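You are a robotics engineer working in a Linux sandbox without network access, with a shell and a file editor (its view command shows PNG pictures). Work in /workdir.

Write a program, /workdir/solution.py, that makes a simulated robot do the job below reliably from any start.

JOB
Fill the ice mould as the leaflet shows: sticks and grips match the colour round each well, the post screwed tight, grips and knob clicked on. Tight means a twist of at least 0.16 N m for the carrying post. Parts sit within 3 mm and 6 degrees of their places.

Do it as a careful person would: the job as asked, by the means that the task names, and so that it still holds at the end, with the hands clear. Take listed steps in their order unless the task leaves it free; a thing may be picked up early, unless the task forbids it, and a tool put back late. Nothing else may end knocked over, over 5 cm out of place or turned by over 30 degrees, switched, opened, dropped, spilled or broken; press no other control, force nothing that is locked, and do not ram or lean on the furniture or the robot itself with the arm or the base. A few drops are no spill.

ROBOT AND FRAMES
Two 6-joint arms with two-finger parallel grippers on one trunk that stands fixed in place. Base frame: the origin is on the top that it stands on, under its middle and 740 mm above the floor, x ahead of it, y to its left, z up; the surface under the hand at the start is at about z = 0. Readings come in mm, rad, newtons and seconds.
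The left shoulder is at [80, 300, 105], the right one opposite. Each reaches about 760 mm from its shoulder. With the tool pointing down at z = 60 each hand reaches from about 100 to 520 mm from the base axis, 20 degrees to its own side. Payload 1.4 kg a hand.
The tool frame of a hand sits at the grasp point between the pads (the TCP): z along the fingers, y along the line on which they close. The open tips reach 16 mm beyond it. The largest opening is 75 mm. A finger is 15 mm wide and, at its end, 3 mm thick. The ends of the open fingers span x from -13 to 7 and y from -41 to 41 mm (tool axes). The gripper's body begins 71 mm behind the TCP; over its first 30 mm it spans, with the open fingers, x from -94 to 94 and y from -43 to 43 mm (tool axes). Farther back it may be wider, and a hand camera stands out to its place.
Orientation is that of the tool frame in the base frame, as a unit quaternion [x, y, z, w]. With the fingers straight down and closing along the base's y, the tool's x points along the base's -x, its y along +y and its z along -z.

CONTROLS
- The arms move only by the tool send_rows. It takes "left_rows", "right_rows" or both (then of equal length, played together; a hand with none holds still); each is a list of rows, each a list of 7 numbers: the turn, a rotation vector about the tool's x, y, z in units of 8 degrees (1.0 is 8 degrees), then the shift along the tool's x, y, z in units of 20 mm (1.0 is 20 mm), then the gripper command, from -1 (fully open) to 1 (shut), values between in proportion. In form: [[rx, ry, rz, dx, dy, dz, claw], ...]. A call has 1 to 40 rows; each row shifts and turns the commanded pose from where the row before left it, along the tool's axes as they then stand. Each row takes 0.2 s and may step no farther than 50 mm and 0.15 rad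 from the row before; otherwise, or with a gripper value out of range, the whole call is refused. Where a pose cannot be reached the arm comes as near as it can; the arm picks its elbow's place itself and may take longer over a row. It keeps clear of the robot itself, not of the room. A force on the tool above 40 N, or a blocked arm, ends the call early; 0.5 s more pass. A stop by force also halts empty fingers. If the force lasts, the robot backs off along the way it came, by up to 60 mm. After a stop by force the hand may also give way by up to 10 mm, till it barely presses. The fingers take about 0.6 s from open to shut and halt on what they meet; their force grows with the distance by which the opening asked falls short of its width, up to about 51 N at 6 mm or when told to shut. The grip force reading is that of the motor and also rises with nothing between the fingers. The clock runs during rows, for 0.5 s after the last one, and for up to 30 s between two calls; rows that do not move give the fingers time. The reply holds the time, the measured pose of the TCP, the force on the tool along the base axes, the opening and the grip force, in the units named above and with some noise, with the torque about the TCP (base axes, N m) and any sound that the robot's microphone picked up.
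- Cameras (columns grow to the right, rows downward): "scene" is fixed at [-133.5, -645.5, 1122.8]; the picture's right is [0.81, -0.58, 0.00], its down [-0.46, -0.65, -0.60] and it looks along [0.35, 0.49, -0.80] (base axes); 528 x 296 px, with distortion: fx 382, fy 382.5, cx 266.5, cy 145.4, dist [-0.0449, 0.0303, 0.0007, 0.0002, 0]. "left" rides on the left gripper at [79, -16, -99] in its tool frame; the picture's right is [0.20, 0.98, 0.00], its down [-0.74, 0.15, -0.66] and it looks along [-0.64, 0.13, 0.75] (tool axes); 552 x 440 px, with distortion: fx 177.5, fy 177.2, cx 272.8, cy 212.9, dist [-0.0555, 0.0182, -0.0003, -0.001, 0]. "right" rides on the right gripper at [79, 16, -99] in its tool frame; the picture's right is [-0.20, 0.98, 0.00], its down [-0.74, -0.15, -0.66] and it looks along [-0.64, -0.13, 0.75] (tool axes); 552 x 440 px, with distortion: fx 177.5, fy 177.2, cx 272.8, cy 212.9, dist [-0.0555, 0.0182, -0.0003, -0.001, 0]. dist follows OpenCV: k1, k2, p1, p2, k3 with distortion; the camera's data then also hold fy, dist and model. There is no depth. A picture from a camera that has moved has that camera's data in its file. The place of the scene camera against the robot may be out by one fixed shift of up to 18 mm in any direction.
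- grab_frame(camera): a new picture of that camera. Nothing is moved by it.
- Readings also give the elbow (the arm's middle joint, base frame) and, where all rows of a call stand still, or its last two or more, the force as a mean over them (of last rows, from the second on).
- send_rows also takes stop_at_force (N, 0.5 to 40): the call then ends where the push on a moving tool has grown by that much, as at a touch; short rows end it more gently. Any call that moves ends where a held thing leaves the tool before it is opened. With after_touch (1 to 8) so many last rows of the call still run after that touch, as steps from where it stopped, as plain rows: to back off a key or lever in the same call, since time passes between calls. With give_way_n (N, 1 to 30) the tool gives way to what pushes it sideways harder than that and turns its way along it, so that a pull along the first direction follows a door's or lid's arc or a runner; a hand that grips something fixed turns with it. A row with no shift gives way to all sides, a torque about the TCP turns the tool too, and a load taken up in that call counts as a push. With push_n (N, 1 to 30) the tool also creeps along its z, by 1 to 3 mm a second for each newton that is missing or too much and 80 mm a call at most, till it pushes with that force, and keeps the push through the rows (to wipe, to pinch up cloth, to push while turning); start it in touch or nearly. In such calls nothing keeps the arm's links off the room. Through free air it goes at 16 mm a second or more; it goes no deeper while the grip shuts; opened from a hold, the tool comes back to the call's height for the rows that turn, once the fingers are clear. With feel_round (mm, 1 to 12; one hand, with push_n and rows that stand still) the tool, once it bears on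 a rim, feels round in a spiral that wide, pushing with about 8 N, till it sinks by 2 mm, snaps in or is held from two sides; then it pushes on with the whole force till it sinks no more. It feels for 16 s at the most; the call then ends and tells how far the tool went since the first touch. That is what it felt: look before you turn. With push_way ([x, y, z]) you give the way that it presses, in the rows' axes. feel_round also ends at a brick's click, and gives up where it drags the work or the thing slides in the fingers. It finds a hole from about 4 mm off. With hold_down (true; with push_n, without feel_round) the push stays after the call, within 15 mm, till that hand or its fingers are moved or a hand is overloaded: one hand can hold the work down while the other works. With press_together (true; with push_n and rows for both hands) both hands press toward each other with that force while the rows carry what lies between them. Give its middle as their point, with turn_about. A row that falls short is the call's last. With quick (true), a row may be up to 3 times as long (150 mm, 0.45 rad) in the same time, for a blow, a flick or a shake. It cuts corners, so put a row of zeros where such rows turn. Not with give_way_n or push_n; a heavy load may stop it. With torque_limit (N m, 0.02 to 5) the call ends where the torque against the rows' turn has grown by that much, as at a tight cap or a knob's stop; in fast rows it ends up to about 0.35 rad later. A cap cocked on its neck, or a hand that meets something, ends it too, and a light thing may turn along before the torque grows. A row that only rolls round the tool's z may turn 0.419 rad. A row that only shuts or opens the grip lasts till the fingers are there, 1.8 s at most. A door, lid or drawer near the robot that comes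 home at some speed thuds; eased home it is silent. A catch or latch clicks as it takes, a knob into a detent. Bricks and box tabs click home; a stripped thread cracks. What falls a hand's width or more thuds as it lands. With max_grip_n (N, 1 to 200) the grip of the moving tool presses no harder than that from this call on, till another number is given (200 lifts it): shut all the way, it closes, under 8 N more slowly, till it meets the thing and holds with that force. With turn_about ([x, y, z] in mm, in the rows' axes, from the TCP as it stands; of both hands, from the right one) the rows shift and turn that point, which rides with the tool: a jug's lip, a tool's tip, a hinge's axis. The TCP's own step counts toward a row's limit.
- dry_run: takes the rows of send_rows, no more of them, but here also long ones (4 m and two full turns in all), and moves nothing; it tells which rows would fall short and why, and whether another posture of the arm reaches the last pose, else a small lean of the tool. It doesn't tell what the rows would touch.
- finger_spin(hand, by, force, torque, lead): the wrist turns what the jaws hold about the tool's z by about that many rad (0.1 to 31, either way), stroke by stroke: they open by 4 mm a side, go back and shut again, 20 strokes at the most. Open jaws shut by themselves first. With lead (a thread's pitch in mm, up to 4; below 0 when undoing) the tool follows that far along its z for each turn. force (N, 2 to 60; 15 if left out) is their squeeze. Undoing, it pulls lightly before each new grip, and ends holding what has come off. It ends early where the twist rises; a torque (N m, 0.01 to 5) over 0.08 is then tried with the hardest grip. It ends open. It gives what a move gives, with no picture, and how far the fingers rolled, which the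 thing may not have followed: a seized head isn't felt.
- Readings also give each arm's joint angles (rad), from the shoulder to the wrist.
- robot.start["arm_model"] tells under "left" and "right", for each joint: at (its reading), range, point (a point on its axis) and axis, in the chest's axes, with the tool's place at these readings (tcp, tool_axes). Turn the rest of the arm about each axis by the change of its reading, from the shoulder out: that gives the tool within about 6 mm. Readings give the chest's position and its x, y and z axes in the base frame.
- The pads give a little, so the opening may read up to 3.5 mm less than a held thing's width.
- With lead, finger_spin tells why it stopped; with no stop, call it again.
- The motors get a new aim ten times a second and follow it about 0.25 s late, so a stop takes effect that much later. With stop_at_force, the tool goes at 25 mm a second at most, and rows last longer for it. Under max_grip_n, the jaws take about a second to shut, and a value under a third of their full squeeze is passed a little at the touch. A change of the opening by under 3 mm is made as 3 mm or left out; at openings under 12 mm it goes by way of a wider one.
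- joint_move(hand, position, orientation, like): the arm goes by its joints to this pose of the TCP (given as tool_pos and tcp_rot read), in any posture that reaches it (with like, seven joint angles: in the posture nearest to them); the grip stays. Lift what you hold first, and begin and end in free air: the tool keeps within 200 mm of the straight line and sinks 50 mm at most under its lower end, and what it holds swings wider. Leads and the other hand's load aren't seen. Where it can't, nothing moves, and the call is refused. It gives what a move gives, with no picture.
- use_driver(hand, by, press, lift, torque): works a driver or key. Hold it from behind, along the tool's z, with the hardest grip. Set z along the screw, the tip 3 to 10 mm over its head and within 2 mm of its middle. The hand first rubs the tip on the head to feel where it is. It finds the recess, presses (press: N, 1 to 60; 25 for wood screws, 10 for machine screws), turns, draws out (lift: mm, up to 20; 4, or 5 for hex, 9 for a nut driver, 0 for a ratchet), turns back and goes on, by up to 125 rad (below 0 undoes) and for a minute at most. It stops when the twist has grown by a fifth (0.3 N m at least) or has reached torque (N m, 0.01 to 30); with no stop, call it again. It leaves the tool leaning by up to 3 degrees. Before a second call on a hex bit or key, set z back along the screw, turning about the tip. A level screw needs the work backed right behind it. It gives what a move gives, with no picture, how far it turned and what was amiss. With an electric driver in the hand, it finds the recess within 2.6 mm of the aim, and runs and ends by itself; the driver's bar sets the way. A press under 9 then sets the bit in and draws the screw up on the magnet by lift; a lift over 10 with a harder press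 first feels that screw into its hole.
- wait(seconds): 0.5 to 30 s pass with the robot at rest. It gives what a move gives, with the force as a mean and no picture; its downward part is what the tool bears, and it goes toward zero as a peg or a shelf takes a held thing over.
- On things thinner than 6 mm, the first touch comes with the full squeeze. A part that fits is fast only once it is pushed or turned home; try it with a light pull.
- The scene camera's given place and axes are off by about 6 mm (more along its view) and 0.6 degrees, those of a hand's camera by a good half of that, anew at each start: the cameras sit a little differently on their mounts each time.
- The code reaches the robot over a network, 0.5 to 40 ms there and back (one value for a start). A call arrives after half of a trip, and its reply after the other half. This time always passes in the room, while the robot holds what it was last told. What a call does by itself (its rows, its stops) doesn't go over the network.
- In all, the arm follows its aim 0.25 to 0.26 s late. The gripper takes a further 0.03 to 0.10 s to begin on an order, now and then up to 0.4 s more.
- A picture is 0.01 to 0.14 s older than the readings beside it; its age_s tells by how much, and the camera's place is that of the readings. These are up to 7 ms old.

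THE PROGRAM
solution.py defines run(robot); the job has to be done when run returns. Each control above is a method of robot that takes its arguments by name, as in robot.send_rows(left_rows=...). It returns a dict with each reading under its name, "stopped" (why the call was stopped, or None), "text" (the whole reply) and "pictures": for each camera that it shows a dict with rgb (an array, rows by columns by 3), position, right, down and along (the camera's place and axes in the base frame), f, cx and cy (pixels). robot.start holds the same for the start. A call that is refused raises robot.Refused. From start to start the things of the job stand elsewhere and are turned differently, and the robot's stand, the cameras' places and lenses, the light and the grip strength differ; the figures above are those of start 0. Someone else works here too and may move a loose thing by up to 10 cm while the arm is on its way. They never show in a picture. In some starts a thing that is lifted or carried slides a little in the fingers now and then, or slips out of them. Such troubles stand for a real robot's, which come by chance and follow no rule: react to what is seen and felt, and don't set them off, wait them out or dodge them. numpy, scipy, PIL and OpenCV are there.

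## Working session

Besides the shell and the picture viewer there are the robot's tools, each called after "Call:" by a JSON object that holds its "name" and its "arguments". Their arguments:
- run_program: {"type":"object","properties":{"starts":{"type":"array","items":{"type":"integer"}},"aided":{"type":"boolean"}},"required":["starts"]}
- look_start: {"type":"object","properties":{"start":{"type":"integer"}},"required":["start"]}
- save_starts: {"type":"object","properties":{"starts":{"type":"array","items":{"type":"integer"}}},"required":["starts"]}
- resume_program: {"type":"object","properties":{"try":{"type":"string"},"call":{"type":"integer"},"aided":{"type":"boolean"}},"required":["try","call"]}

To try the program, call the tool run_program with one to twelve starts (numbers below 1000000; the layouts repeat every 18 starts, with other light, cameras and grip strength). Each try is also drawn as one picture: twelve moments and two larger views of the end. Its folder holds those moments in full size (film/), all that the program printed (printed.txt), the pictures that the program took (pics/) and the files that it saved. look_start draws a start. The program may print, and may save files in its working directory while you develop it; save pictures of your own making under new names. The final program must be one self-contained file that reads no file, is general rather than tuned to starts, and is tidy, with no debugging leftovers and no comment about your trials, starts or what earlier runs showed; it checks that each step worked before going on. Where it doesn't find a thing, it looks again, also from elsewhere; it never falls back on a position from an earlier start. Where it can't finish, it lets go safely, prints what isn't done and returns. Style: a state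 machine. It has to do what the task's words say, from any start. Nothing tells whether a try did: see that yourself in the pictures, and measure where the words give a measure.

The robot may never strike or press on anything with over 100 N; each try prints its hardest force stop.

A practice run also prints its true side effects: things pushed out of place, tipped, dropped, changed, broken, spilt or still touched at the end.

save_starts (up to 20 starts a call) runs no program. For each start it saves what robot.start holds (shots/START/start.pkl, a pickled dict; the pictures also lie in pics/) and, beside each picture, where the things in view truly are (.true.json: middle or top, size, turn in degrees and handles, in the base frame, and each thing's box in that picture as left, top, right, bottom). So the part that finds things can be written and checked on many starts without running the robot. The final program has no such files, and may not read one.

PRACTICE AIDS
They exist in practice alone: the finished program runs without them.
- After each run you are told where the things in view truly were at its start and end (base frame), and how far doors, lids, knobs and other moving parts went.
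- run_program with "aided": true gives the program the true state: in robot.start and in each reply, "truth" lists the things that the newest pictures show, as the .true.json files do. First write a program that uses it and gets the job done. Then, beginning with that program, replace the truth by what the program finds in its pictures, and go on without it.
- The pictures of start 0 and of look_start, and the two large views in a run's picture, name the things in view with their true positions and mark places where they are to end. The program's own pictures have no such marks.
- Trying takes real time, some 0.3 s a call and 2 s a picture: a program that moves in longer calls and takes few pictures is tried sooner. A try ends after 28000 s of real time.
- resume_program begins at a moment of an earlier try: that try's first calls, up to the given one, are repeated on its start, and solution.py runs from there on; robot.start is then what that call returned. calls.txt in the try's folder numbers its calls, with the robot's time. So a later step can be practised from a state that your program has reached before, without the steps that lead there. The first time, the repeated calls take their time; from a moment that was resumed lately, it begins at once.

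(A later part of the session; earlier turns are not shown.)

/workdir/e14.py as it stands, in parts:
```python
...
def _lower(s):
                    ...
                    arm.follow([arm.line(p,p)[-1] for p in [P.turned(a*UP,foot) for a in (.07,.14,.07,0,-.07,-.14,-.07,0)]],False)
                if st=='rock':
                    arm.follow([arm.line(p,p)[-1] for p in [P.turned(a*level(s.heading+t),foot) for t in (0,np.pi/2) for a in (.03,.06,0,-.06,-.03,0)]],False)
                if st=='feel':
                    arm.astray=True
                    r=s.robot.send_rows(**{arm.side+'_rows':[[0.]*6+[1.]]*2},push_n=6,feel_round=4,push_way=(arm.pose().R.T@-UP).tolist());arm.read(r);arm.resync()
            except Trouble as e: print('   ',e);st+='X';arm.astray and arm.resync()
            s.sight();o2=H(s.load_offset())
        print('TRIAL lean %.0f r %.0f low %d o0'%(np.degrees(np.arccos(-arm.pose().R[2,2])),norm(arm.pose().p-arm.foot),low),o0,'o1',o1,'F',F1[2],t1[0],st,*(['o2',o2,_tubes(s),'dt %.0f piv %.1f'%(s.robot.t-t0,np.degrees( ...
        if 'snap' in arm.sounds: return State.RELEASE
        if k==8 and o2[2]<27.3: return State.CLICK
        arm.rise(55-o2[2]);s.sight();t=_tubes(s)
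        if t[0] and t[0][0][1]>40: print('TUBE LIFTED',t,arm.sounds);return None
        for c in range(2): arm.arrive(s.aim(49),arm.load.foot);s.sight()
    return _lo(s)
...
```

```bash
cd /workdir; for d in runs/021_*; do echo == $d; grep -E '^TRIAL|^TUBE' $d/log.txt | sed -e 's/TRIAL lean //' -e 's/\[\[[0-9., -]*\]\]//' -e 's/  */ /g'| cut -c1-170; done | head -230
```

```text
== runs/021_start0
28 r 476 low 25 o0 [ 1.96 0.74 33.92] o1 [ 1.01 0.71 24.69] F 3.1 [(0, 35.0)] - 
29 r 476 low 22 o0 [ 0.27 1.76 35.55] o1 [ 3.03 0.44 29.38] F 7.4 [(0, 35.0)] cone o2 [ 3.03 -0.55 23.86] ([(1, 35.0)], ) dt 3 piv 0.0 
29 r 474 low 25 o0 [-2.01 -1.23 36.93] o1 [ 2.49 -1.06 31.28] F 7.1 [(5, 36.0)] twist o2 [-0.06 -0.36 25.91] ([(1, 35.0)], ) dt 2 piv 0.0 
29 r 478 low 22 o0 [ 0.68 -2.73 34.55] o1 [ 3.25 -2.03 31.1 ] F 8.4 [(2, 35.0)] cone o2 [ 3.82 -2.15 30.91] ([(1, 35.0)], ) dt 3 piv 0.0 
28 r 475 low 25 o0 [ 0.53 0.45 35.29] o1 [ 3.84 -0.22 29.83] F 7.0 [(0, 35.0)] cone o2 [ 1.02 -0.69 24.79] ([(0, 35.0)], ) dt 3 piv 0.0 
31 r 481 low 22 o0 [-0.11 0.97 34.92] o1 [ 2.99 0.35 29.59] F 8.0 [(0, 35.0)] feel o2 [10.78 0.15 24.09] ([(6, 36.0)], ) dt 11 piv 0.0 
31 r 479 low 25 o0 [ 5.77 0.61 46.19] o1 [ 7.24 0.64 40.39] F 3.6 [(0, 35.0)] cone o2 [ 7.89 -0.45 24.98] ([(3, 36.0)], ) dt 3 piv 0.0 
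32 r 475 low 22 o0 [-0.51 -0.67 37.23] o1 [ 2.58 -0.65 24.7 ] F 2.8 [(0, 35.0)] - 
31 r 476 low 25 o0 [-0.17 0.2 37.39] o1 [ 9.01 0.07 35.1 ] F 5.5 [(7, 37.0)] cone o2 [ 2.98 -0.59 24.98] ([(1, 35.0)], ) dt 3 piv 0.0 
32 r 475 low 25 o0 [ 0.13 0.03 40.16] o1 [ 2.73 0.18 27.68] F 2.7 [(2, 40.0)] rock o2 [ 3.02 -0.23 24. ] ([(2, 36.0)], ) dt 4 piv 0.0 
TUBE LIFTED ([(3, 64.0)], ) 
== runs/021_start1
14 r 422 low 25 o0 [ 1.61 1.36 35.22] o1 [ 1.48 1.06 23.51] F 3.0 [(0, 35.0)] - 
14 r 422 low 22 o0 [ 0.28 -1.12 37.05] o1 [ 1.18 -0.9 24.33] F 2.9 [(0, 35.0)] - 
14 r 422 low 25 o0 [ 2.17 0.64 37.93] o1 [ 1.78 0.18 25.66] F 2.5 [(0, 35.0)] - 
13 r 421 low 22 o0 [ 0.74 0.61 35.69] o1 [ 0.86 0.68 22.95] F 2.7 [(0, 35.0)] - 
14 r 421 low 25 o0 [-0.81 -1.75 35.79] o1 [-0.75 -1.55 30.31] F 4.7 [(0, 35.0)] cone o2 [ 0.23 -1.77 26.24] ([(0, 35.0)], ) dt 3 piv 0.0 
15 r 421 low 22 o0 [-0.31 1.22 34.95] o1 [-0.55 1.04 30.33] F 5.3 [(1, 35.0)] feel o2 [ 3.17 0.13 22.67] ([(0, 35.0)], ) dt 9 piv 0.0 
15 r 421 low 25 o0 [ 0.13 1.1 35.49] o1 [ 0.39 0.64 25.88] F 2.8 [(0, 35.0)] - 
16 r 420 low 22 o0 [-0.64 1.04 36.26] o1 [ 0.16 0.84 24.96] F 2.8 [(0, 35.0)] - 
15 r 421 low 25 o0 [ 0.06 -0.05 38.26] o1 [ 0.22 -0.04 26.04] F 2.7 [(0, 35.0)] - 
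14 r 381 low 25 o0 [ 0.45 0.28 35.76] o1 [-0.66 0.25 24.39] F 2.8 [(0, 35.0)] - 
16 r 380 low 22 o0 [-0.39 0.61 36.42] o1 [-0.93 0.6 24.69] F 6.1 [(0, 35.0)] - 
16 r 382 low 25 o0 [ 1.18 -1.25 37.57] o1 [ 1.5 -1.16 27.07] F 2.4 [(0, 35.0)] - 
14 r 381 low 22 o0 [-0.29 -0.93 36.96] o1 [-0.18 -0.94 24.04] F 3.4 [(0, 35.0)] - 
15 r 385 low 25 o0 [ 0.7 1.54 36.57] o1 [ 0.36 1.18 30.83] F 8.0 [(1, 35.0)] cone o2 [ 1.92 1.7 30.75] ([(0, 35.0)], ) dt 4 piv 1.8 
16 r 382 low 22 o0 [ 2.4 0.81 34.85] o1 [ 1.98 0.84 22.55] F 2.1 [(0, 35.0)] - 
17 r 381 low 25 o0 [-0.09 1.24 37.05] o1 [ 0.51 1.37 25.94] F 2.3 [(0, 35.0)] - 
17 r 381 low 22 o0 [ 1.92 0.81 36.93] o1 [ 0.72 0.84 22.42] F 5.4 [(0, 35.0)] - 
17 r 380 low 25 o0 [-1.19 1.84 36.05] o1 [-0.32 0.99 29.69] F 7.3 [(2, 35.0)] cone o2 [-0.3 0.46 25.26] ([(0, 35.0)], ) dt 4 piv 0.0 
22 r 306 low 25 o0 [-0.25 0.24 38.23] o1 [ 2.12 0.5 29.95] F 8.8 [(6, 36.0)] rock o2 [ 0.35 -0.3 24.37] ([(0, 35.0)], ) dt 4 piv 0.0 
22 r 306 low 22 o0 [-0.49 0.35 36.13] o1 [ 0.6 0.31 22.76] F 4.2 [(0, 35.0)] - 
22 r 306 low 25 o0 [-0.53 -0.1 35.84] o1 [ 0.59 -0.01 23.99] F 3.3 [(0, 35.0)] - 
21 r 307 low 22 o0 [ 2.17 -0.05 35.3 ] o1 [ 1.42 0.07 22.61] F 4.5 [(0, 35.0)] - 
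22 r 307 low 25 o0 [ 0.8 -0.02 36.87] o1 [ 0.66 0.04 24.2 ] F 3.4 [(0, 35.0)] - 
22 r 306 low 22 o0 [ 0.32 0.25 36.42] o1 [ 0.91 0.31 22.85] F 4.2 [(0, 35.0)] - 
22 r 306 low 25 o0 [ 0.14 0.54 35.56] o1 [ 0.84 0.54 23.61] F 3.3 [(0, 35.0)] - 
22 r 306 low 22 o0 [-0.15 2.29 35.79] o1 [ 2. 0.33 28.26] F 3.4 [(0, 35.0)] twist o2 [ 1.26 0.56 23. ] ([(0, 35.0)], ) dt 3 piv 0.0 
22 r 308 low 25 o0 [ 1.71 -0.41 35.05] o1 [ 1.84 -0.34 24.45] F 3.6 [(1, 35.0)] - 
== runs/021_start11
22 r 417 low 25 o0 [-1.57 -0.53 34.37] o1 [-0.35 -0.5 27.02] F 2.9 [(0, 35.0)] - 
26 r 421 low 22 o0 [-0.99 2.15 36.12] o1 [ 2.14 1.49 30.81] F 8.2 [(1, 35.0)] feel o2 [ 9.62 -0.33 24.45] ([(4, 36.0)], ) dt 11 piv 0.0 
28 r 416 low 25 o0 [-0.89 0.89 35.23] o1 [ 2.41 0.8 31.81] F 9.2 [(5, 36.0)] cone o2 [-0.06 -0.07 24.87] ([(1, 35.0)], ) dt 3 piv 0.0 
28 r 422 low 22 o0 [ 1.49 0.19 33.91] o1 [ 6.54 0.24 25.25] F 4.2 [(4, 36.0)] - 
32 r 417 low 25 o0 [-1.36 -0.01 37.3 ] o1 [ 8.75 -0.04 34.18] F 2.6 [(0, 35.0)] twist o2 [ 1.83 -0.2 26.12] ([(0, 35.0)], ) dt 2 piv 0.0 
32 r 418 low 22 o0 [-1.92 0.21 34.35] o1 [ 4.03 0.35 31.89] F 11.4 [(6, 36.0)] twist o2 [ 2.88 -0.01 24.52] ([(2, 35.0)], ) dt 2 piv 0.0 
31 r 417 low 25 o0 [-0.37 0.44 34.63] o1 [ 1.54 0.19 25.87] F 3.7 [(0, 35.0)] - 
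33 r 421 low 22 o0 [-0.23 0.62 38.46] o1 [ 5.82 0.1 30.97] F 9.7 [(7, 36.0)] twist o2 [ 6.19 -0.39 29.78] ([(0, 35.0)], ) dt 2 piv 0.0 
32 r 418 low 25 o0 [ 0.46 2.28 36.89] o1 [ 5.47 1.47 31.25] F 9.3 [(6, 36.0)] cone o2 [ 2.18 0.8 25.51] ([(2, 36.0)], ) dt 3 piv 0.0 
29 r 384 low 25 o0 [ 1.04 -0.49 37.25] o1 [ 1.13 -0.34 24.58] F 3.2 [(1, 35.0)] - 
29 r 382 low 22 o0 [-2.09 0.19 34.98] o1 [-0.56 0.5 23.57] F 3.3 [(0, 35.0)] - 
29 r 384 low 25 o0 [ 0.19 -0.34 36.33] o1 [ 0.68 -0.42 25.85] F 3.9 [(0, 35.0)] - 
30 r 383 low 22 o0 [-0.72 -1.25 36.91] o1 [ 0.25 -1.18 23.69] F 3.4 [(0, 35.0)] - 
29 r 384 low 25 o0 [-0.28 0.25 36.23] o1 [ 0.62 0.04 26.52] F 3.0 [(0, 35.0)] - 
29 r 383 low 22 o0 [ 0.33 1.38 37.3 ] o1 [ 1.1 0.99 23.76] F 4.5 [(0, 35.0)] - 
29 r 384 low 25 o0 [ 0.06 -0.11 35.86] o1 [ 0.51 -0.06 26.11] F 3.5 [(0, 35.0)] - 
29 r 383 low 22 o0 [-0.27 -0.46 37.15] o1 [ 0.02 -0.49 24.19] F 3.5 [(0, 35.0)] - 
29 r 383 low 25 o0 [-0.34 -0.63 35.26] o1 [ 0.07 -0.66 26.29] F 3.8 [(0, 35.0)] - 
23 r 294 low 25 o0 [ 0.21 0.54 36.37] o1 [ 0.28 0.59 24.58] F 2.8 [(1, 35.0)] - 
22 r 295 low 22 o0 [ 0.52 1.74 35.8 ] o1 [ 0.88 1.41 22.91] F 4.3 [(1, 35.0)] - 
23 r 295 low 25 o0 [-0.59 1.18 35.49] o1 [ 0.62 0.81 24.81] F 3.6 [(1, 35.0)] - 
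22 r 296 low 22 o0 [ 2.05 0.34 36.48] o1 [ 2.1 0.39 22.96] F 4.0 [(0, 35.0)] - 
23 r 295 low 25 o0 [ 0.02 0.74 37.42] o1 [ 0.75 0.84 25.65] F 3.4 [(0, 35.0)] - 
23 r 294 low 22 o0 [-0.88 1.33 35.46] o1 [ 0.79 0.52 22.95] F 5.2 [(0, 35.0)] - 
23 r 294 low 25 o0 [-0.79 2.56 35.99] o1 [-0.28 0.84 25.03] F 4.2 [(0, 35.0)] - 
23 r 294 low 22 o0 [-0.97 -0.84 35.64] o1 [ 0.52 -0.72 23.03] F 5.7 [(0, 35.0)] - 
23 r 294 low 25 o0 [-0.89 0.48 36.04] o1 [ 0.61 0.5 23.89] F 2.6 [(0, 35.0)] - 
== runs/021_start12
29 r 453 low 25 o0 [-1.25 -0.83 36.82] o1 [-0.63 -0.24 26.5 ] F 2.8 [(0, 35.0)] - 
29 r 454 low 22 o0 [-0.35 -0.31 34.45] o1 [ 1.45 -0.33 24.32] F 5.3 [(1, 35.0)] - 
28 r 453 low 25 o0 [ 0.02 -1.41 34.32] o1 [-0.44 -1.3 26.07] F 3.6 [(0, 35.0)] - 
29 r 454 low 22 o0 [-0.19 0.02 35.63] o1 [ 1.15 -0. 24.36] F 2.9 [(1, 35.0)] - 
29 r 455 low 25 o0 [ 1.53 -0.16 35.36] o1 [ 2.1 -0.13 30.61] F 7.7 [(0, 35.0)] cone o2 [ 2.34 -2.1 25.16] ([(2, 36.0)], ) dt 3 piv 0.0 
29 r 454 low 22 o0 [-0.2 -1.62 38.54] o1 [ 1.31 -1.57 24.64] F 4.3 [(1, 35.0)] - 
29 r 454 low 25 o0 [-0.22 -0.19 34.89] o1 [ 1.94 -0.16 24.57] F 2.8 [(2, 35.0)] - 
29 r 455 low 22 o0 [ 0.66 -0.81 34.78] o1 [ 2.62 -0.74 24.36] F 6.1 [(2, 35.0)] - 
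29 r 454 low 25 o0 [-0.22 -0.37 35.59] o1 [ 0.71 -0.33 24.68] F 3.4 [(1, 35.0)] - 
13 r 411 low 25 o0 [ 1.07 -0.2 35.74] o1 [ 0.63 -0.17 23.88] F 2.4 [(0, 35.0)] - 
13 r 410 low 22 o0 [-0.78 -0.22 35.81] o1 [ 0.97 -0.26 30.44] F 5.4 [(4, 36.0)] twist o2 [ 0.87 -0.36 22.73] ([(0, 35.0)], ) dt 3 piv 0.0 
13 r 410 low 25 o0 [ 0.26 -1.84 34.4 ] o1 [ 0.52 -1.87 30.39] F 4.5 [(0, 35.0)] twist o2 [ 0.57 -1.14 23.19] ([(0, 35.0)], ) dt 3 piv 0.0 
13 r 411 low 22 o0 [ 0.32 -1.1 36.51] o1 [ 0.41 -1.07 25.3 ] F 2.9 [(0, 35.0)] - 
14 r 411 low 25 o0 [-0.19 -2.01 34.14] o1 [ 0.75 -1.23 29.54] F 4.6 [(0, 35.0)] cone o2 [ 0.78 -2.19 25.67] ([(1, 35.0)], ) dt 3 piv 0.0 
13 r 413 low 22 o0 [ 4.78 -1.66 34.69] o1 [ 3.49 -1.48 21.59] F 3.5 [(2, 35.0)] - 
18 r 408 low 25 o0 [-1.6 0.65 33.88] o1 [-1.66 0.52 29.46] F 4.5 [(0, 35.0)] feel o2 [ 2.88 -0.99 22.6 ] ([(0, 35.0)], ) dt 10 piv 0.0 
14 r 410 low 22 o0 [ 0.63 -1.13 34.99] o1 [ 0.92 -1.23 22.14] F 3.9 [(0, 35.0)] - 
14 r 411 low 25 o0 [-0.12 -1.14 35.62] o1 [ 1.39 -1.19 26.63] F 3.1 [(0, 35.0)] - 
30 r 345 low 25 o0 [ 0.61 -2.49 36.29] o1 [ 5.87 -1.48 33.92] F 11.3 [(3, 36.0)] cone o2 [ 5.76 -4.51 30.84] ([(1, 35.0)], ) dt 3 piv 0.0 
29 r 340 low 22 o0 [-1.02 0.03 36.8 ] o1 [ 3.8 -0.34 29.64] F 9.8 [(0, 35.0)] cone o2 [ 1.38 -0.97 24.03] ([(1, 35.0)], ) dt 3 piv 1.7 
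30 r 339 low 25 o0 [ 0.85 -2.4 35.68] o1 [ 4.49 -2.31 30.81] F 7.9 [(0, 35.0)] rock o2 [ 1.28 -1.1 24.31] ([(0, 35.0)], ) dt 3 piv 0.0 
31 r 340 low 22 o0 [ 0.48 0.16 36.39] o1 [ 2.69 0.16 23.82] F 4.9 [(1, 35.0)] - 
30 r 340 low 25 o0 [ 1.14 0.1 36. ] o1 [ 1.98 0.12 25.75] F 4.0 [(0, 35.0)] - 
30 r 341 low 22 o0 [ 1.45 0.34 37.49] o1 [ 3.07 0.37 23.89] F 5.4 [(2, 35.0)] - 
31 r 343 low 25 o0 [ 2.57 0.33 36.08] o1 [ 3.47 0.46 29.84] F 9.2 [(0, 35.0)] twist o2 [ 3.12 0.64 29.49] ([(0, 35.0)], ) dt 2 piv 0.0 
32 r 339 low 22 o0 [ 0.6 -0.05 37.04] o1 [ 1.85 -0.01 23.84] F 5.1 [(1, 35.0)] - 
39 r 345 low 25 o0 [ 1.22 2.78 37.43] o1 [ 7.33 1.7 31.01] F 7.4 [(1, 35.0)] feel o2 [ 8.82 1.68 31.01] ([(1, 35.0)], ) dt 18 piv 4.1 
== runs/021_start14
21 r 429 low 25 o0 [ 0.44 1. 36.34] o1 [ 2.38 0.17 29.91] F 7.6 [(4, 36.0)] twist o2 [ 0.93 0.25 23.43] ([(0, 35.0)], ) dt 3 piv 0.0 
21 r 428 low 22 o0 [-1.93 0.7 36.13] o1 [-0.17 0.6 30.37] F 7.7 [(4, 36.0)] cone o2 [ 0.5 -2.23 23.48] ([(1, 35.0)], ) dt 3 piv 0.0 
21 r 431 low 25 o0 [ 0.97 -1.64 35.46] o1 [ 2. -1.23 25.09] F 3.5 [(0, 35.0)] - 
21 r 430 low 22 o0 [ 2.13 1.82 36.01] o1 [ 1.8 1.06 29.7 ] F 8.9 [(1, 35.0)] rock o2 [ 2.08 0.8 22.65] ([(1, 35.0)], ) dt 4 piv 0.0 
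21 r 430 low 25 o0 [-0.31 -0.22 35.47] o1 [ 0.52 0.04 29.98] F 8.6 [(3, 36.0)] cone o2 [ 1.67 -3.1 26.44] ([(2, 36.0)], ) dt 4 piv 0.0 
21 r 429 low 22 o0 [-0.93 -2.59 36.63] o1 [ 3.52 -0.8 33.57] F 10.2 [(2, 35.0)] rock o2 [ 0.6 -2.12 23.33] ([(2, 35.0)], ) dt 3 piv 0.0 
21 r 429 low 25 o0 [ 0.02 -1.43 36.55] o1 [ 0.7 -1.4 27. ] F 3.4 [(0, 35.0)] - 
21 r 429 low 22 o0 [ 0.92 0.84 38.38] o1 [ 1.77 -0.69 29.5 ] F 7.9 [(4, 36.0)] twist o2 [ 1.25 0.31 22.69] ([(0, 35.0)], ) dt 3 piv 0.0 
21 r 428 low 25 o0 [-0.19 -0.82 35.33] o1 [ 0.73 -0.78 23.73] F 1.9 [(0, 35.0)] - 
32 r 397 low 25 o0 [ 1.29 0.46 37.42] o1 [ 1.61 0.65 27.77] F 2.8 [(0, 35.0)] feel o2 [ 2.93 0.32 21.84] ([(2, 35.0)], ) dt 10 piv 0.0 snap
15 r 306 low 25 o0 [-1.38 0.55 35.04] o1 [-1. 0.38 28.96] F 7.6 [(2, 35.0)] cone o2 [-0.2 -0.46 24.96] ([(0, 35.0)], ) dt 3 piv 0.0 
15 r 308 low 22 o0 [-0.84 2.46 35.53] o1 [-0.57 0.55 29.07] F 12.3 [(3, 35.0)] twist o2 [ 0.15 -0.36 28.68] ([(3, 36.0)], ) dt 3 piv 0.0 
15 r 307 low 25 o0 [ 0.86 0.6 35.37] o1 [ 0.07 -0.21 28.62] F 7.4 [(2, 35.0)] feel o2 [ 1.47 -0.41 21.98] ([(0, 35.0)], ) dt 3 piv 0.0 
15 r 306 low 22 o0 [-0.03 -1.22 35.5 ] o1 [ 0.12 0.24 28.66] F 12.0 [(3, 35.0)] twist o2 [ 0.7 0.7 23.78] ([(1, 35.0)], ) dt 3 piv 0.0 
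14 r 308 low 25 o0 [ 0.16 0.09 37.22] o1 [ 1.73 -0.06 28.31] F 8.4 [(4, 36.0)] rock o2 [ 0.83 0.05 24.05] ([(0, 35.0)], ) dt 4 piv 0.0 
14 r 307 low 22 o0 [ 0.25 -1.39 34.46] o1 [ 0.67 -0.95 21.96] F 5.3 [(0, 35.0)] - 
15 r 308 low 25 o0 [ 0.02 -1.07 35.25] o1 [ 1. -0.85 25.29] F 2.5 [(0, 35.0)] - 
15 r 307 low 22 o0 [ 1.11 0.35 34.97] o1 [ 1.29 0.29 22.33] F 3.5 [(0, 35.0)] - 
15 r 308 low 25 o0 [-2.44 -1.01 36.8 ] o1 [-2.05 -0.27 28.75] F 9.8 [(1, 35.0)] twist o2 [ 0.48 0.5 28.42] ([(3, 36.0)], ) dt 3 piv 0.0 
== runs/021_start16
30 r 520 low 25 o0 [-0.87 -1.79 34.74] o1 [-0.1 -1.54 27.45] F 2.8 [(0, 35.0)] cone o2 [-0.72 -1.94 24.99] ([(1, 35.0)], ) dt 3 piv 0.0 
30 r 522 low 22 o0 [ 0.73 0.52 37.58] o1 [ 0.81 0.47 24.43] F 4.1 [(0, 35.0)] - 
31 r 522 low 25 o0 [-0.65 3.39 37.15] o1 [ 3.28 4.39 35.75] F 5.4 [(0, 35.0)] cone o2 [ 0.38 1.25 25.28] ([(1, 35.0)], ) dt 3 piv 0.0 
32 r 527 low 22 o0 [ 0.15 1.71 35.06] o1 [ 1.59 1.91 32.2 ] F 6.0 [(0, 35.0)] cone o2 [ 6.1 0.86 32.47] ([(0, 35.0)], ) dt 3 piv 0.0 
31 r 527 low 25 o0 [ 1.34 2.7 35.16] o1 [ 1.45 2.61 32.27] F 4.7 [(0, 35.0)] twist o2 [ 4.92 4.41 32.45] ([(0, 35.0)], ) dt 2 piv 0.0 
31 r 522 low 22 o0 [ 0.16 0.71 35.98] o1 [ 0.59 0.72 24.49] F 3.5 [(0, 35.0)] - 
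30 r 522 low 25 o0 [-0.48 1.6 35.72] o1 [ 0.37 1.38 28.6 ] F 2.9 [(0, 35.0)] twist o2 [ 0.67 0.27 25.34] ([(0, 35.0)], ) dt 2 piv 0.0 
31 r 521 low 22 o0 [ 0.67 -1.12 36.83] o1 [ 0.39 -1.15 24.54] F 3.1 [(0, 35.0)] - 
30 r 522 low 25 o0 [ 2.58 -0.08 36.35] o1 [ 0.97 -0.37 24.58] F 3.4 [(0, 35.0)] - 
32 r 480 low 25 o0 [ 0.17 0.3 35.4 ] o1 [ 1.1 0.43 25.96] F 3.1 [(0, 35.0)] - 
32 r 479 low 22 o0 [ 1.16 0.09 37.56] o1 [ 1.69 -0.11 23.3 ] F 4.0 [(0, 35.0)] - 
32 r 479 low 25 o0 [ 0.21 -1.15 35.55] o1 [ 0.77 -0.13 23.94] F 2.3 [(0, 35.0)] - 
32 r 479 low 22 o0 [ 1.04 0.52 37.78] o1 [ 1.48 0.41 23.61] F 4.5 [(0, 35.0)] - 
40 r 483 low 25 o0 [-0.63 -3.66 35.67] o1 [ 4.74 -3.26 31.65] F 6.6 [(0, 35.0)] feel o2 [ 5.26 -3.89 30.47] ([(1, 35.0)], ) dt 18 piv 5.8 
40 r 479 low 22 o0 [ 0.73 -0.32 36.03] o1 [ 0.42 -0.28 23.95] F 5.5 [(0, 35.0)] - 
43 r 479 low 25 o0 [ 2.65 -2.49 36.52] o1 [ 2.02 -1.69 31.05] F 8.7 [(0, 35.0)] rock o2 [ 2.99 -0.9 26.12] ([(1, 35.0)], ) dt 4 piv 0.0 
41 r 478 low 22 o0 [-0.08 0.36 36.73] o1 [-0.67 0.69 24.11] F 3.8 [(0, 35.0)] - 
42 r 477 low 25 o0 [ 0.13 -1.83 35.63] o1 [ 0.41 -1.18 24.84] F 3.4 [(1, 35.0)] - 
42 r 476 low 25 o0 [-1.51 -0.05 34.6 ] o1 [-2.58 0.02 23.03] F 3.5 [(1, 35.0)] - 
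TUBE LIFTED ([(1, 71.0)], ) 
== runs/021_start17
21 r 486 low 25 o0 [-0. 1.68 34.65] o1 [ 1.28 1.66 31.03] F 5.5 [(0, 35.0)] twist o2 [ 0.58 1.11 27.05] ([(0, 35.0)], ) dt 3 piv 0.0 
21 r 487 low 22 o0 [ 1.16 1.46 34.56] o1 [ 1.4 0.98 26.41] F 2.9 [(0, 35.0)] - 
21 r 486 low 25 o0 [ 0.87 3.41 34.97] o1 [ 1.83 3.47 31.51] F 5.4 [(1, 35.0)] rock o2 [ 0.4 1.38 25.93] ([(1, 35.0)], ) dt 4 piv 0.0 
21 r 485 low 22 o0 [-1.24 -0.92 36.43] o1 [ 0.14 -0.84 31.28] F 6.3 [(1, 35.0)] cone o2 [-0.31 -1.25 24.23] ([(1, 35.0)], ) dt 3 piv 0.0 
21 r 486 low 25 o0 [-0.09 0.92 36. ] o1 [ 0.56 0.87 25.37] F 4.2 [(0, 35.0)] - 
22 r 485 low 22 o0 [-0.15 1.59 36.49] o1 [ 1.17 1.55 30.45] F 6.0 [(0, 35.0)] rock o2 [ 0.55 1.2 23.79] ([(0, 35.0)], ) dt 4 piv 0.0 
21 r 487 low 25 o0 [ 1.98 0.01 35.94] o1 [ 1.61 -0.01 24.67] F 4.3 [(0, 35.0)] - 
23 r 484 low 22 o0 [-1.44 1.16 37.82] o1 [-0.33 1.24 31.37] F 6.6 [(1, 35.0)] feel o2 [ 1.36 0.3 23.57] ([(0, 35.0)], ) dt 5 piv 0.0 
21 r 485 low 25 o0 [-1.91 2.14 34.71] o1 [-0.53 2.29 31.48] F 4.6 [(1, 35.0)] cone o2 [-0.33 0.61 26.06] ([(0, 35.0)], ) dt 3 piv 0.0 
21 r 452 low 25 o0 [ 0.32 0.28 34.55] o1 [ 0.14 0.46 24.12] F 2.7 [(0, 35.0)] - 
22 r 456 low 22 o0 [ 2.6 -0.95 35.43] o1 [ 2.76 -0.88 31.33] F 5.8 [(0, 35.0)] twist o2 [ 3.81 -0.64 31.42] ([(0, 35.0)], ) dt 3 piv 0.0 
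21 r 452 low 25 o0 [-0.71 0.21 35.93] o1 [-0.29 0.18 31.28] F 4.7 [(1, 35.0)] cone o2 [ 0.24 -1.24 26.51] ([(0, 35.0)], ) dt 4 piv 0.0 
21 r 452 low 22 o0 [ 1.57 -0.05 36.87] o1 [ 1.4 -0.1 23.77] F 3.9 [(1, 35.0)] - 
22 r 452 low 25 o0 [ 0.05 -1.92 35.31] o1 [ 0.73 -1.63 27.47] F 4.5 [(0, 35.0)] twist o2 [ 0.55 -0.84 25.51] ([(0, 35.0)], ) dt 3 piv 0.0 
24 r 456 low 22 o0 [ 1.3 1.76 36.73] o1 [ 1.73 1.7 31.99] F 5.6 [(0, 35.0)] cone o2 [ 5.38 1.05 32.27] ([(0, 35.0)], ) dt 3 piv 0.0 
22 r 452 low 25 o0 [-0.25 -0. 37.76] o1 [ 0.08 -0.08 26.49] F 2.6 [(0, 35.0)] - 
22 r 452 low 22 o0 [ 1.34 -1.14 38.02] o1 [ 0.72 -0.91 24.08] F 3.6 [(0, 35.0)] - 
22 r 450 low 25 o0 [-1.52 -0.35 35.4 ] o1 [-1.1 -0.29 24.24] F 2.7 [(0, 35.0)] - 
15 r 363 low 25 o0 [-2.66 1.99 34.93] o1 [-2.61 1.77 29.58] F 8.1 [(1, 35.0)] twist o2 [-0.33 0.28 29.33] ([(1, 35.0)], ) dt 3 piv 0.0 
15 r 361 low 22 o0 [-0.52 0.33 36.62] o1 [-0.83 0.05 29.25] F 8.3 [(2, 35.0)] twist o2 [ 0.37 0.38 22.42] ([(1, 35.0)], ) dt 3 piv 0.0 
15 r 361 low 25 o0 [-2.71 -0.79 35.41] o1 [-1.45 0.05 29.48] F 8.1 [(2, 35.0)] cone o2 [-0.01 -1.52 24.8 ] ([(0, 35.0)], ) dt 3 piv 0.0 
16 r 363 low 22 o0 [-1.05 0.74 36.14] o1 [-1.33 -0.1 29.25] F 8.0 [(2, 35.0)] feel o2 [ 1.73 -0.45 21.08] ([(0, 35.0)], ) dt 10 piv 1.9 snap
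== runs/021_start2
== runs/021_start3
28 r 502 low 25 o0 [-1.32 0.05 36.79] o1 [-0.34 0.17 31.64] F 4.5 [(1, 35.0)] cone o2 [ 0.28 0.7 24.08] ([(0, 35.0)], ) dt 3 piv 0.0 
27 r 504 low 22 o0 [-0.01 -0.06 34.78] o1 [ 1.48 0.02 24.04] F 4.2 [(1, 35.0)] - 
28 r 503 low 25 o0 [ 0.24 -1.18 34.3 ] o1 [ 1.65 -1.07 29.93] F 4.6 [(0, 35.0)] rock o2 [ 0.54 -0.62 24.21] ([(0, 35.0)], ) dt 4 piv 0.0 
28 r 503 low 22 o0 [-0.61 -0.85 36.71] o1 [ 1.35 -0.64 23.94] F 4.2 [(1, 35.0)] - 
28 r 502 low 25 o0 [ 1.21 0.77 36.99] o1 [ 0.51 0.66 24.03] F 3.4 [(0, 35.0)] - 
27 r 503 low 22 o0 [-0.57 -0.26 34.46] o1 [ 0.83 -0.16 24.09] F 3.5 [(1, 35.0)] - 
39 r 503 low 25 o0 [ 1.73 -0.1 31.39] o1 [ 2.32 -0.06 30.98] F 5.3 [(0, 35.0)] feel o2 [10.07 -0.46 32.05] ([(3, 36.0)], ) dt 19 piv 0.0 
31 r 509 low 22 o0 [ 7.65 -0.53 47.33] o1 [ 7.76 -0.58 33.4 ] F 3.5 [(0, 35.0)] cone o2 [10.39 -1.34 25.46] ([(6, 36.0)], ) dt 4 piv 0.0 
43 r 519 low 25 o0 [ 0.75 -1.72 37.43] o1 [ 9.62 -1.69 33.85] F 5.4 [(0, 35.0)] feel o2 [27.09 -1.5 24.88] ([(1, 35.0)], ) dt 18 piv 0.0 
36 r 509 low 25 o0 [-0.07 0.29 45.39] o1 [ 0.94 0.67 45.02] F 6.7 [(1, 35.0)] twist o2 [ 6.12 1.98 43. ] ([(1, 35.0)], ) dt 2 piv 0.0 
34 r 503 low 22 o0 [-2.7 0.77 35.48] o1 [-1.43 1.21 34.28] F 8.3 [(1, 35.0)] cone o2 [-0.76 3.35 34.41] ([(2, 35.0)], ) dt 3 piv 0.0 
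34 r 505 low 25 o0 [-1.28 -0.52 35.8 ] o1 [-0.88 -0.25 35.47] F 5.4 [(1, 35.0)] rock o2 [ 1.79 0.95 35.74] ([(3, 36.0)], ) dt 4 piv 0.0 
34 r 508 low 22 o0 [ 0.82 -0.38 36.9 ] o1 [ 3.17 0.34 36.53] F 6.1 [(1, 35.0)] cone o2 [ 4.53 2.04 36.37] ([(2, 35.0)], ) dt 3 piv 0.0 
35 r 508 low 25 o0 [ 0.41 1.14 39.1 ] o1 [ 1.67 1.64 38.05] F 9.8 [(2, 35.0)] rock o2 [ 4.86 4.52 33.4 ] ([(6, 36.0)], ) dt 4 piv 0.0 
34 r 507 low 22 o0 [-0.75 -0.41 34.52] o1 [ 1.1 0.17 32.96] F 5.6 [(1, 35.0)] cone o2 [ 4.29 -1.06 33.67] ([(6, 36.0)], ) dt 3 piv 0.0 
34 r 503 low 25 o0 [-2.14 0.05 36.67] o1 [-1.35 0.31 32.35] F 4.3 [(0, 35.0)] cone o2 [-0.08 0.62 32.43] ([(1, 35.0)], ) dt 3 piv 0.0 
40 r 501 low 22 o0 [-0.71 0.86 36.58] o1 [-0.19 1.09 32.29] F 6.2 [(0, 35.0)] feel o2 [ 4.55 5.75 31.59] ([(4, 36.0)], ) dt 19 piv 0.0 
33 r 509 low 25 o0 [ 1.56 -1.11 33.15] o1 [ 3.38 -0.52 33.11] F 4.1 [(0, 35.0)] rock o2 [ 5.28 0.47 33.91] ([(0, 35.0)], ) dt 4 piv 0.0 
39 r 503 low 25 o0 [-2.87 -0.53 34.27] o1 [-1.59 -0.13 30.23] F 7.9 [(1, 35.0)] feel o2 [ 5.46 2.29 31.78] ([(7, 36.0)], ) dt 18 piv 0.0 
40 r 503 low 22 o0 [-1.06 -1.93 35.55] o1 [-0.47 -1.71 31.34] F 5.2 [(0, 35.0)] feel o2 [ 6.78 1.82 32.47] ([(8, 36.0)], ) dt 19 piv 0.0 
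34 r 509 low 25 o0 [ 2.37 -0.99 33.75] o1 [ 4.24 -0.52 33.82] F 4.3 [(0, 35.0)] cone o2 [ 5.49 0.27 33.71] ([(0, 35.0)], ) dt 3 piv 0.0 
34 r 506 low 22 o0 [-0.43 0.65 38.24] o1 [ 0.06 0.78 31.34] F 5.0 [(1, 35.0)] cone o2 [ 2.57 1.73 32.28] ([(3, 36.0)], ) dt 3 piv 0.0 
41 r 505 low 25 o0 [-1.01 0.44 34.46] o1 [-0.18 0.75 31.48] F 4.6 [(0, 35.0)] feel o2 [ 8.52 5.13 32.88] ([(8, 37.0)], ) dt 19 piv 0.0 
34 r 506 low 22 o0 [ 2.24 0.75 38.35] o1 [ 3.21 1.09 37.68] F 10.8 [(1, 35.0)] twist o2 [ 3.34 3.16 38.52] ([(2, 35.0)], ) dt 2 piv 0.0 
39 r 506 low 25 o0 [-0.5 -1.4 33.33] o1 [ 1.32 -0.87 32.23] F 8.1 [(1, 35.0)] feel o2 [ 8.38 0.69 34.45] ([(7, 36.0)], ) dt 18 piv 0.0 
34 r 506 low 22 o0 [ 0.56 1.26 33.72] o1 [ 2.21 1.87 33.12] F 6.3 [(0, 35.0)] cone o2 [ 2.65 2.24 32.94] ([(1, 35.0)], ) dt 3 piv 0.0 
34 r 506 low 25 o0 [-0.85 1.92 35.88] o1 [ 1.35 2.58 32.84] F 4.6 [(1, 35.0)] rock o2 [ 2.65 3.28 33.18] ([(0, 35.0)], ) dt 4 piv 0.0 
33 r 506 low 25 o0 [ 0.41 0.54 36.17] o1 [ 1.05 0.73 32.89] F 4.2 [(0, 35.0)] cone o2 [ 3.5 0.97 33.61] ([(2, 35.0)], ) dt 3 piv 0.0 
42 r 506 low 22 o0 [ 1.61 0.69 39.3 ] o1 [ 3.16 1.22 33.4 ] F 5.4 [(1, 35.0)] feel o2 [10.39 4.22 35.39] ([(7, 36.0)], ) dt 18 piv 0.0 
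34 r 507 low 25 o0 [ 0.6 -0.66 36.09] o1 [ 3.44 0.09 33.54] F 5.2 [(0, 35.0)] cone o2 [ 4.55 -0.01 33.98] ([(2, 35.0)], ) dt 3 piv 0.0 
34 r 505 low 22 o0 [ 0.01 0.71 35.75] o1 [ 0.85 0.95 32.46] F 5.1 [(1, 35.0)] cone o2 [ 2.12 2.86 32.71] ([(2, 35.0)], ) dt 3 piv 0.0 
34 r 507 low 25 o0 [ 0.47 1.02 34.65] o1 [ 1.97 1.46 31.91] F 7.4 [(1, 35.0)] cone o2 [ 3.83 2.88 33.59] ([(3, 36.0)], ) dt 3 piv 0.0 
33 r 504 low 22 o0 [-1.87 0.24 33.89] o1 [ 0.1 0.76 31.34] F 8.8 [(1, 35.0)] cone o2 [ 0.76 1.65 32.42] ([(2, 35.0)], ) dt 3 piv 0.0 
39 r 506 low 25 o0 [ 0.09 -0.68 33.71] o1 [ 1.71 -0.14 32.1 ] F 6.5 [(1, 35.0)] feel o2 [ 8.84 2.36 34.51] ([(7, 36.0)], ) dt 18 piv 0.0 
33 r 500 low 22 o0 [-2.75 1.33 35.79] o1 [-2.79 1.45 31.03] F 2.6 [(0, 35.0)] twist o2 [-3.18 1.17 30.52] ([(0, 35.0)], ) dt 2 piv 0.0 
34 r 507 low 25 o0 [-3.03 -0.51 31.96] o1 [-1.35 0.03 30.91] F 6.9 [(1, 35.0)] cone o2 [ 3.92 2.46 33.61] ([(0, 35.0)], ) dt 3 piv 0.0 
34 r 506 low 25 o0 [ 0.71 -0.12 36.36] o1 [ 0.76 -0.02 32.51] F 5.8 [(1, 35.0)] cone o2 [ 2.97 0.64 33.42] ([(3, 36.0)], ) dt 3 piv 0.0 
33 r 504 low 22 o0 [-0.7 -2.38 32.08] o1 [-0.1 -2.14 31.21] F 8.8 [(1, 35.0)] cone o2 [ 1.23 -2.32 32.56] ([(2, 36.0)], ) dt 3 piv 0.0 
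34 r 506 low 25 o0 [-0.39 0.41 33.48] o1 [ 1.82 1.07 32.1 ] F 7.9 [(1, 35.0)] cone o2 [ 3.36 1. 33.41] ([(3, 36.0)], ) dt 3 piv 0.0 
40 r 502 low 22 o0 [-1.36 -1.84 34.4 ] o1 [ 0.52 -1.38 31.67] F 7.8 [(1, 35.0)] feel o2 [ 5.58 1.48 33.32] ([(5, 36.0)], ) dt 18 piv 0.0 
35 r 510 low 25 o0 [ 0.32 0.07 37.36] o1 [ 1.79 0.55 32.7 ] F 4.9 [(0, 35.0)] cone o2 [ 7.96 3.07 34.81] ([(0, 35.0)], ) dt 3 piv 0.0 
34 r 505 low 22 o0 [-0.02 -0.92 39.13] o1 [ 1.29 -0.42 32.4 ] F 5.8 [(1, 35.0)] cone o2 [ 2.68 0.78 32.72] ([(2, 35.0)], ) dt 3 piv 0.0 
38 r 496 low 25 o0 [-1.98 -0.65 35.87] o1 [-2.72 -0.77 30.88] F 5.4 [(0, 35.0)] feel o2 [-0.66 1.73 19.47] ([(4, 36.0)], ) dt 19 piv 0.0 
33 r 507 low 22 o0 [ 0.43 0.27 30.76] o1 [ 2.73 0.96 29.47] F 4.7 [(0, 35.0)] twist o2 [ 3.03 1.92 29.3 ] ([(0, 35.0)], ) dt 2 piv 0.0 
34 r 507 low 25 o0 [-0.06 -0.67 35.02] o1 [-1.7 -0.99 27.9 ] F 4.4 [(0, 35.0)] rock o2 [ 3.52 1.37 30.02] ([(5, 36.0)], ) dt 4 piv 0.0 
== runs/021_start5
26 r 504 low 25 o0 [ 0.17 -0.04 36.75] o1 [ 0.79 -0.01 26.19] F 3.2 [(0, 35.0)] - 
27 r 508 low 22 o0 [ 1.98 -1.19 36.36] o1 [ 5.24 -1.12 35.88] F 7.0 [(0, 35.0)] cone o2 [ 6.13 -1.36 31.58] ([(0, 35.0)], ) dt 3 piv 0.0 
37 r 504 low 25 o0 [-0.14 2.58 36.89] o1 [ 1.96 2.69 31.49] F 4.8 [(0, 35.0)] feel o2 [10.47 2.07 31.77] ([(1, 35.0)], ) dt 19 piv 0.0 
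34 r 507 low 22 o0 [ 0.08 2.34 35.67] o1 [ 2.15 2.51 31.54] F 5.9 [(2, 36.0)] feel o2 [11.28 0.59 28.94] ([(6, 36.0)], ) dt 19 piv 0.0 
31 r 509 low 25 o0 [ 2.56 2.42 36.86] o1 [ 4.98 2.47 32.15] F 3.4 [(1, 35.0)] twist o2 [ 7.35 1.87 31.05] ([(3, 36.0)], ) dt 3 piv 0.0 
41 r 515 low 22 o0 [ 3.33 0.06 36.71] o1 [11.73 0.11 33.85] F 6.4 [(1, 35.0)] feel o2 [19.43 -0.16 34.66] ([(3, 36.0)], ) dt 18 piv 0.0 
35 r 510 low 25 o0 [ 7.43 1.21 46.17] o1 [ 9.4 1.19 34.43] F 3.6 [(0, 35.0)] twist o2 [10.53 -0.84 25.75] ([(0, 35.0)], ) dt 3 piv -0.0 
34 r 510 low 22 o0 [ 6.65 0.75 43.44] o1 [ 8.67 0.87 35.49] F 3.4 [(0, 35.0)] cone o2 [ 9.86 -0.9 24.19] ([(0, 35.0)], ) dt 3 piv 0.0 
36 r 504 low 25 o0 [-0.48 0.6 36.25] o1 [ 6.12 0.72 30.62] F 6.2 [(7, 36.0)] rock o2 [ 2.63 -0.85 25.33] ([(2, 35.0)], ) dt 4 piv 0.0 
27 r 456 low 25 o0 [-0.5 -1.28 34.81] o1 [ 1.55 -1.27 31.23] F 3.5 [(0, 35.0)] feel o2 [ 1.89 -0.87 21.24] ([(1, 35.0)], ) dt 18 piv 5.9 snap
30 r 390 low 25 o0 [ 1.36 -2.62 36.14] o1 [ 2.42 -2.51 30.7 ] F 7.2 [(0, 35.0)] twist o2 [ 4.24 -2.26 30.93] ([(0, 35.0)], ) dt 3 piv 0.0 
30 r 389 low 22 o0 [ 1.39 2.08 38.6 ] o1 [ 3.3 0.9 30.35] F 11.1 [(2, 35.0)] feel o2 [ 2.71 0.67 22.79] ([(3, 36.0)], ) dt 10 piv 2.5 snap
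== runs/021_start7
29 r 436 low 25 o0 [-0.01 0.57 36.99] o1 [ 0.58 0.56 25.77] F 3.5 [(0, 35.0)] - 
29 r 436 low 22 o0 [ 0.12 -0.02 37.68] o1 [ 0.81 0.03 23.88] F 4.0 [(1, 35.0)] - 
29 r 435 low 25 o0 [-1.55 0.06 35.25] o1 [-0.35 0.14 26.57] F 3.8 [(0, 35.0)] - 
29 r 437 low 22 o0 [ 0.93 -0.29 36.72] o1 [ 1.9 -0.48 24.47] F 3.4 [(1, 35.0)] - 
29 r 434 low 25 o0 [-3.42 -0.06 32.33] o1 [ 1.91 0.34 31.43] F 10.7 [(7, 36.0)] rock o2 [-1.6 -0.1 25.26] ([(2, 36.0)], ) dt 3 piv 0.0 
30 r 439 low 22 o0 [ 0.83 -1.38 36.29] o1 [ 4.68 -0.31 28.67] F 10.4 [(0, 35.0)] cone o2 [ 4.04 -1.66 24.86] ([(2, 36.0)], ) dt 3 piv 0.0 
30 r 441 low 25 o0 [-0.97 -2.63 34.31] o1 [ 4.18 -2.49 32.19] F 9.2 [(6, 36.0)] twist o2 [ 6.16 -1.59 31.85] ([(5, 36.0)], ) dt 3 piv 0.0 
31 r 442 low 22 o0 [ 1.02 -0.37 36. ] o1 [ 6.77 -0.42 31.72] F 11.6 [(8, 36.0)] rock o2 [ 6.49 -0.46 31.86] ([(7, 36.0)], ) dt 3 piv 0.0 
30 r 440 low 25 o0 [-0.85 1.01 36.1 ] o1 [ 4.23 0.89 32.37] F 9.7 [(6, 36.0)] rock o2 [ 4.47 0.71 32.39] ([(5, 36.0)], ) dt 4 piv 0.0 
```

```bash
cd /workdir; for s in 0 3 16; do echo == $s; grep -B9 -A4 '^CLICK: ' runs/021_start$s/log.txt | cut -c1-190; done; grep -h press runs/021_*/log.txt | grep -v 'press 0' | cut -c1-140
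```

```text
== 0
      #329 follow* err [5.25 4.99 9.25] rot 33 F [4.9 5.2 5.5] T [-0.1   0.12  0.03] gap 16.2
      #330 sight dblock [-0.23  0.    0.09] tilt [3. 3.] offset [ 3.32  8.21 35.14] true-seen [ -90.5  -288.93  -60.93] tilt 0
      #331 follow* err [ 1.89  1.68 -0.32] rot 7 F [-7.  -7.1 -3.4] T [ 0.03 -0.23  0.  ] gap 16.2
      #332 sight dblock [-0.45  0.29  0.75] tilt [8. 3.] offset [ 1.53  2.38 25.  ] true-seen [ -86.02 -284.49  -51.2 ] tilt 0
TRIAL lean 31 r 476 low 25 o0 [-0.17  0.2  37.39] o1 [ 9.01  0.07 35.1 ] F 5.5 [(7, 37.0)] cone o2 [ 2.98 -0.59 24.98] ([(1, 35.0)], [[353.0, -12.0]]) dt 3 piv 0.0 
#332 t=375 CLICK 
      #333 press 20.0 [-5.22 -1.2  -9.08] F [-1.1  0.8 20.6] T [ 0.12 -0.13 -0.01] 
      #334 press 27.0 [ -6.94  -0.92 -15.4 ] F [ 1.1  1.4 27. ] T [ 0.27 -0.32  0.06] 
   #335 send_rows: stopped in row 3 (right hand): the arm was blocked; the commanded pose is now the measured one ['heard: snap', 'stops so far: 1', 'stopped in row 3 (right hand): the arm w
CLICK: the right arm was held up: stopped in row 3 (right hand): the arm was blocked; the commanded pose is now the measured one
#335 t=379 RECOVER 
   #336 send_rows: None ['stops so far: 1']
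      #336 follow* err [ -3.55  -3.86 -16.17] rot 49 F [-8.8 -8.4 -5.5] T [ 0.05 -0.17 -0.04] gap 16.2
#336 t=380 CARRY 
== 3
      #307 follow* err [0.22 0.81 1.55] rot 5 F [ 1.1 -0.8  2.5] T [-0.1   0.17 -0.04] gap 16.2
      #308 sight dblock [ 0.25 -0.08  0.86] tilt [3. 1.] offset [ 1.15 -1.39 37.43] true-seen [-119.47 -313.32  -64.11] tilt 0
      #309 follow* err [4.9  4.9  8.01] rot 30 F [6.3 4.6 5.4] T [-0.11  0.13 -0.01] gap 16.2
      #310 sight dblock [-0.43 -0.12  0.22] tilt [2. 4.] offset [ 9.55  1.38 33.89] true-seen [-126.13 -319.3   -59.88] tilt 0
   #311 send_rows: None ['the right tool went since the first touch: [5.2, 5.0, -10.9]']
      #313 sight dblock [ 1.6  -1.31  0.4 ] tilt [2. 4.] offset [26.05  7.26 24.97] true-seen [-139.71 -330.96  -51.1 ] tilt 0
TRIAL lean 43 r 519 low 25 o0 [ 0.75 -1.72 37.43] o1 [ 9.62 -1.69 33.85] F 5.4 [(0, 35.0)] feel o2 [27.09 -1.5  24.88] ([(1, 35.0)], [[374.0, 10.0]]) dt 18 piv 0.0 
#313 t=372 CLICK 
   #314 send_rows: stopped in row 6 (right hand): the arm was blocked; the commanded pose is now the measured one ['stops so far: 1', 'stopped in row 6 (right hand): the arm was blocked; the
CLICK: the right arm was held up: stopped in row 6 (right hand): the arm was blocked; the commanded pose is now the measured one
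#314 t=375 RECOVER 
   #315 send_rows: None ['stops so far: 1']
      #315 follow* err [-4.32 -2.92 -4.62] rot 25 F [-0.2  0.3 -4.5] T [ 0.17 -0.05  0.02] gap 16.1
#315 t=376 CARRY 
== 16
      #422 sight dblock [ 0.09 -0.08  1.18] tilt [-1.  2.] offset [-0.19 -1.45 48.26] true-seen [ -94.38 -222.97  -75.6 ] tilt 0
      #424 sight dblock [ 0.11 -0.1   0.88] tilt [1. 2.] offset [ 0.31 -0.24 48.68] true-seen [ -94.2  -224.42  -75.61] tilt 0
      #425 follow* err [-0.47 -0.32 -0.15] rot 5 F [-0.2  1.2  3.4] T [-0.09  0.12 -0.11] gap 16.0
      #426 sight dblock [-0.96  0.6   1.15] tilt [1. 1.] offset [ 0.57 -1.76 35.63] true-seen [ -94.62 -223.14  -62.79] tilt 0
      #427 follow* err [ 0.14  0.15 -0.28] rot 2 F [-0.7 -0.5  3.4] T [-0.15  0.09 -0.02] gap 16.0
      #428 sight dblock [ 0.25 -0.48  1.  ] tilt [1. 3.] offset [ 0.66 -1.07 24.84] true-seen [ -94.76 -223.73  -51.88] tilt 0
TRIAL lean 42 r 477 low 25 o0 [ 0.13 -1.83 35.63] o1 [ 0.41 -1.18 24.84] F 3.4 [(1, 35.0)] - 
#428 t=467 CLICK 
   #429 send_rows: stopped in row 6 (right hand): the arm was blocked; the commanded pose is now the measured one ['heard: snap', 'stops so far: 1', 'stopped in row 6 (right hand): the arm w
CLICK: the right arm was held up: stopped in row 6 (right hand): the arm was blocked; the commanded pose is now the measured one
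#429 t=469 RECOVER 
   #430 send_rows: None ['stops so far: 1']
      #430 follow* err [-3.38 -3.82 -9.29] rot 36 F [ 0.1  0.4 -5.9] T [ 0.14 -0.08  0.01] gap 16.0
#430 t=471 CARRY 
      #333 press 20.0 [-5.22 -1.2  -9.08] F [-1.1  0.8 20.6] T [ 0.12 -0.13 -0.01] 
      #334 press 27.0 [ -6.94  -0.92 -15.4 ] F [ 1.1  1.4 27. ] T [ 0.27 -0.32  0.06] 
      #579 press 20.0 [-2.02 -1.41 -7.96] F [ 0.3 -0.3 20.2] T [ 0.02 -0.01 -0.02] snap
      #693 press 20.0 [-2.99 -1.76 -7.83] F [ 1.3  0.5 20.5] T [0.07 0.06 0.02] snap
      #803 press 20.0 [-2.39 -3.68 -7.81] F [-0.3  0.7 19.5] T [ 0.11 -0.06 -0.02] snap
      #354 press 20.0 [-4.72 -2.98 -9.92] F [-0.2 -0.5 20.3] T [ 0.25 -0.29  0.02] snap
      #458 press 20.0 [-3.9  -3.14 -9.53] F [-0.9  0.6 18.2] T [ 0.21 -0.15  0.07] snap
      #563 press 20.0 [-3.64 -3.1  -7.89] F [ 1.4  0.2 19.7] T [0.03 0.01 0.03] snap
      #332 press 20.0 [-1.69 -4.4  -8.42] F [-1.   0.  21.8] T [ 0.22 -0.18 -0.06] snap
      #447 press 20.0 [-1.78 -1.67 -8.65] F [ 0.3  1.5 20.7] T [ 0.09 -0.03 -0.01] 
      #448 press 27.0 [ -2.59  -3.28 -13.26] F [ 1.3  1.6 26.5] T [ 0.16 -0.06 -0.03] snap
      #571 press 20.0 [-0.29 -6.16 -8.35] F [-0.6  1.3 21.4] T [ 0.38 -0.23  0.03] snap
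      #364 press 20.0 [-2.67 -2.31 -7.1 ] F [-1.3 -0.4 20.3] T [ 0.1  -0.05 -0.01] snap
      #517 press 20.0 [-1.65 -2.98 -3.75] F [ 1.7 -0.5 18.1] T [ 0.04  0.   -0.03] snap
      #318 press 20.0 [-3.35 -3.8  -8.59] F [-2.5 -3.  21.1] T [ 0.02 -0.2   0.03] snap
      #324 press 20.0 [-1.34 -1.94 -8.66] F [ 3.2  2.6 23.9] T [ 0.17 -0.17  0.  ] snap
      #438 press 20.0 [-0.44 -3.38 -5.12] F [-2.  -2.2 21.2] T [ 0.14 -0.1   0.03] snap
      #387 press 20.0 [ -1.46   0.82 -11.51] F [ 1.8  2.2 19.6] T [ 0.31 -0.28  0.01] snap
      #361 press 20.0 [ 0.07 -5.34 -3.57] F [-0.4  1.  22.3] T [ 0.22 -0.31 -0.06] snap
      #476 press 20.0 [-0.56 -1.2  -5.05] F [-0.7 -0.5 20.7] T [ 0.24 -0.21  0.05] snap
      #583 press 20.0 [ 0.16 -4.16 -7.63] F [ 2.4  0.5 19.4] T [ 0.19 -0.18  0.06] snap
```

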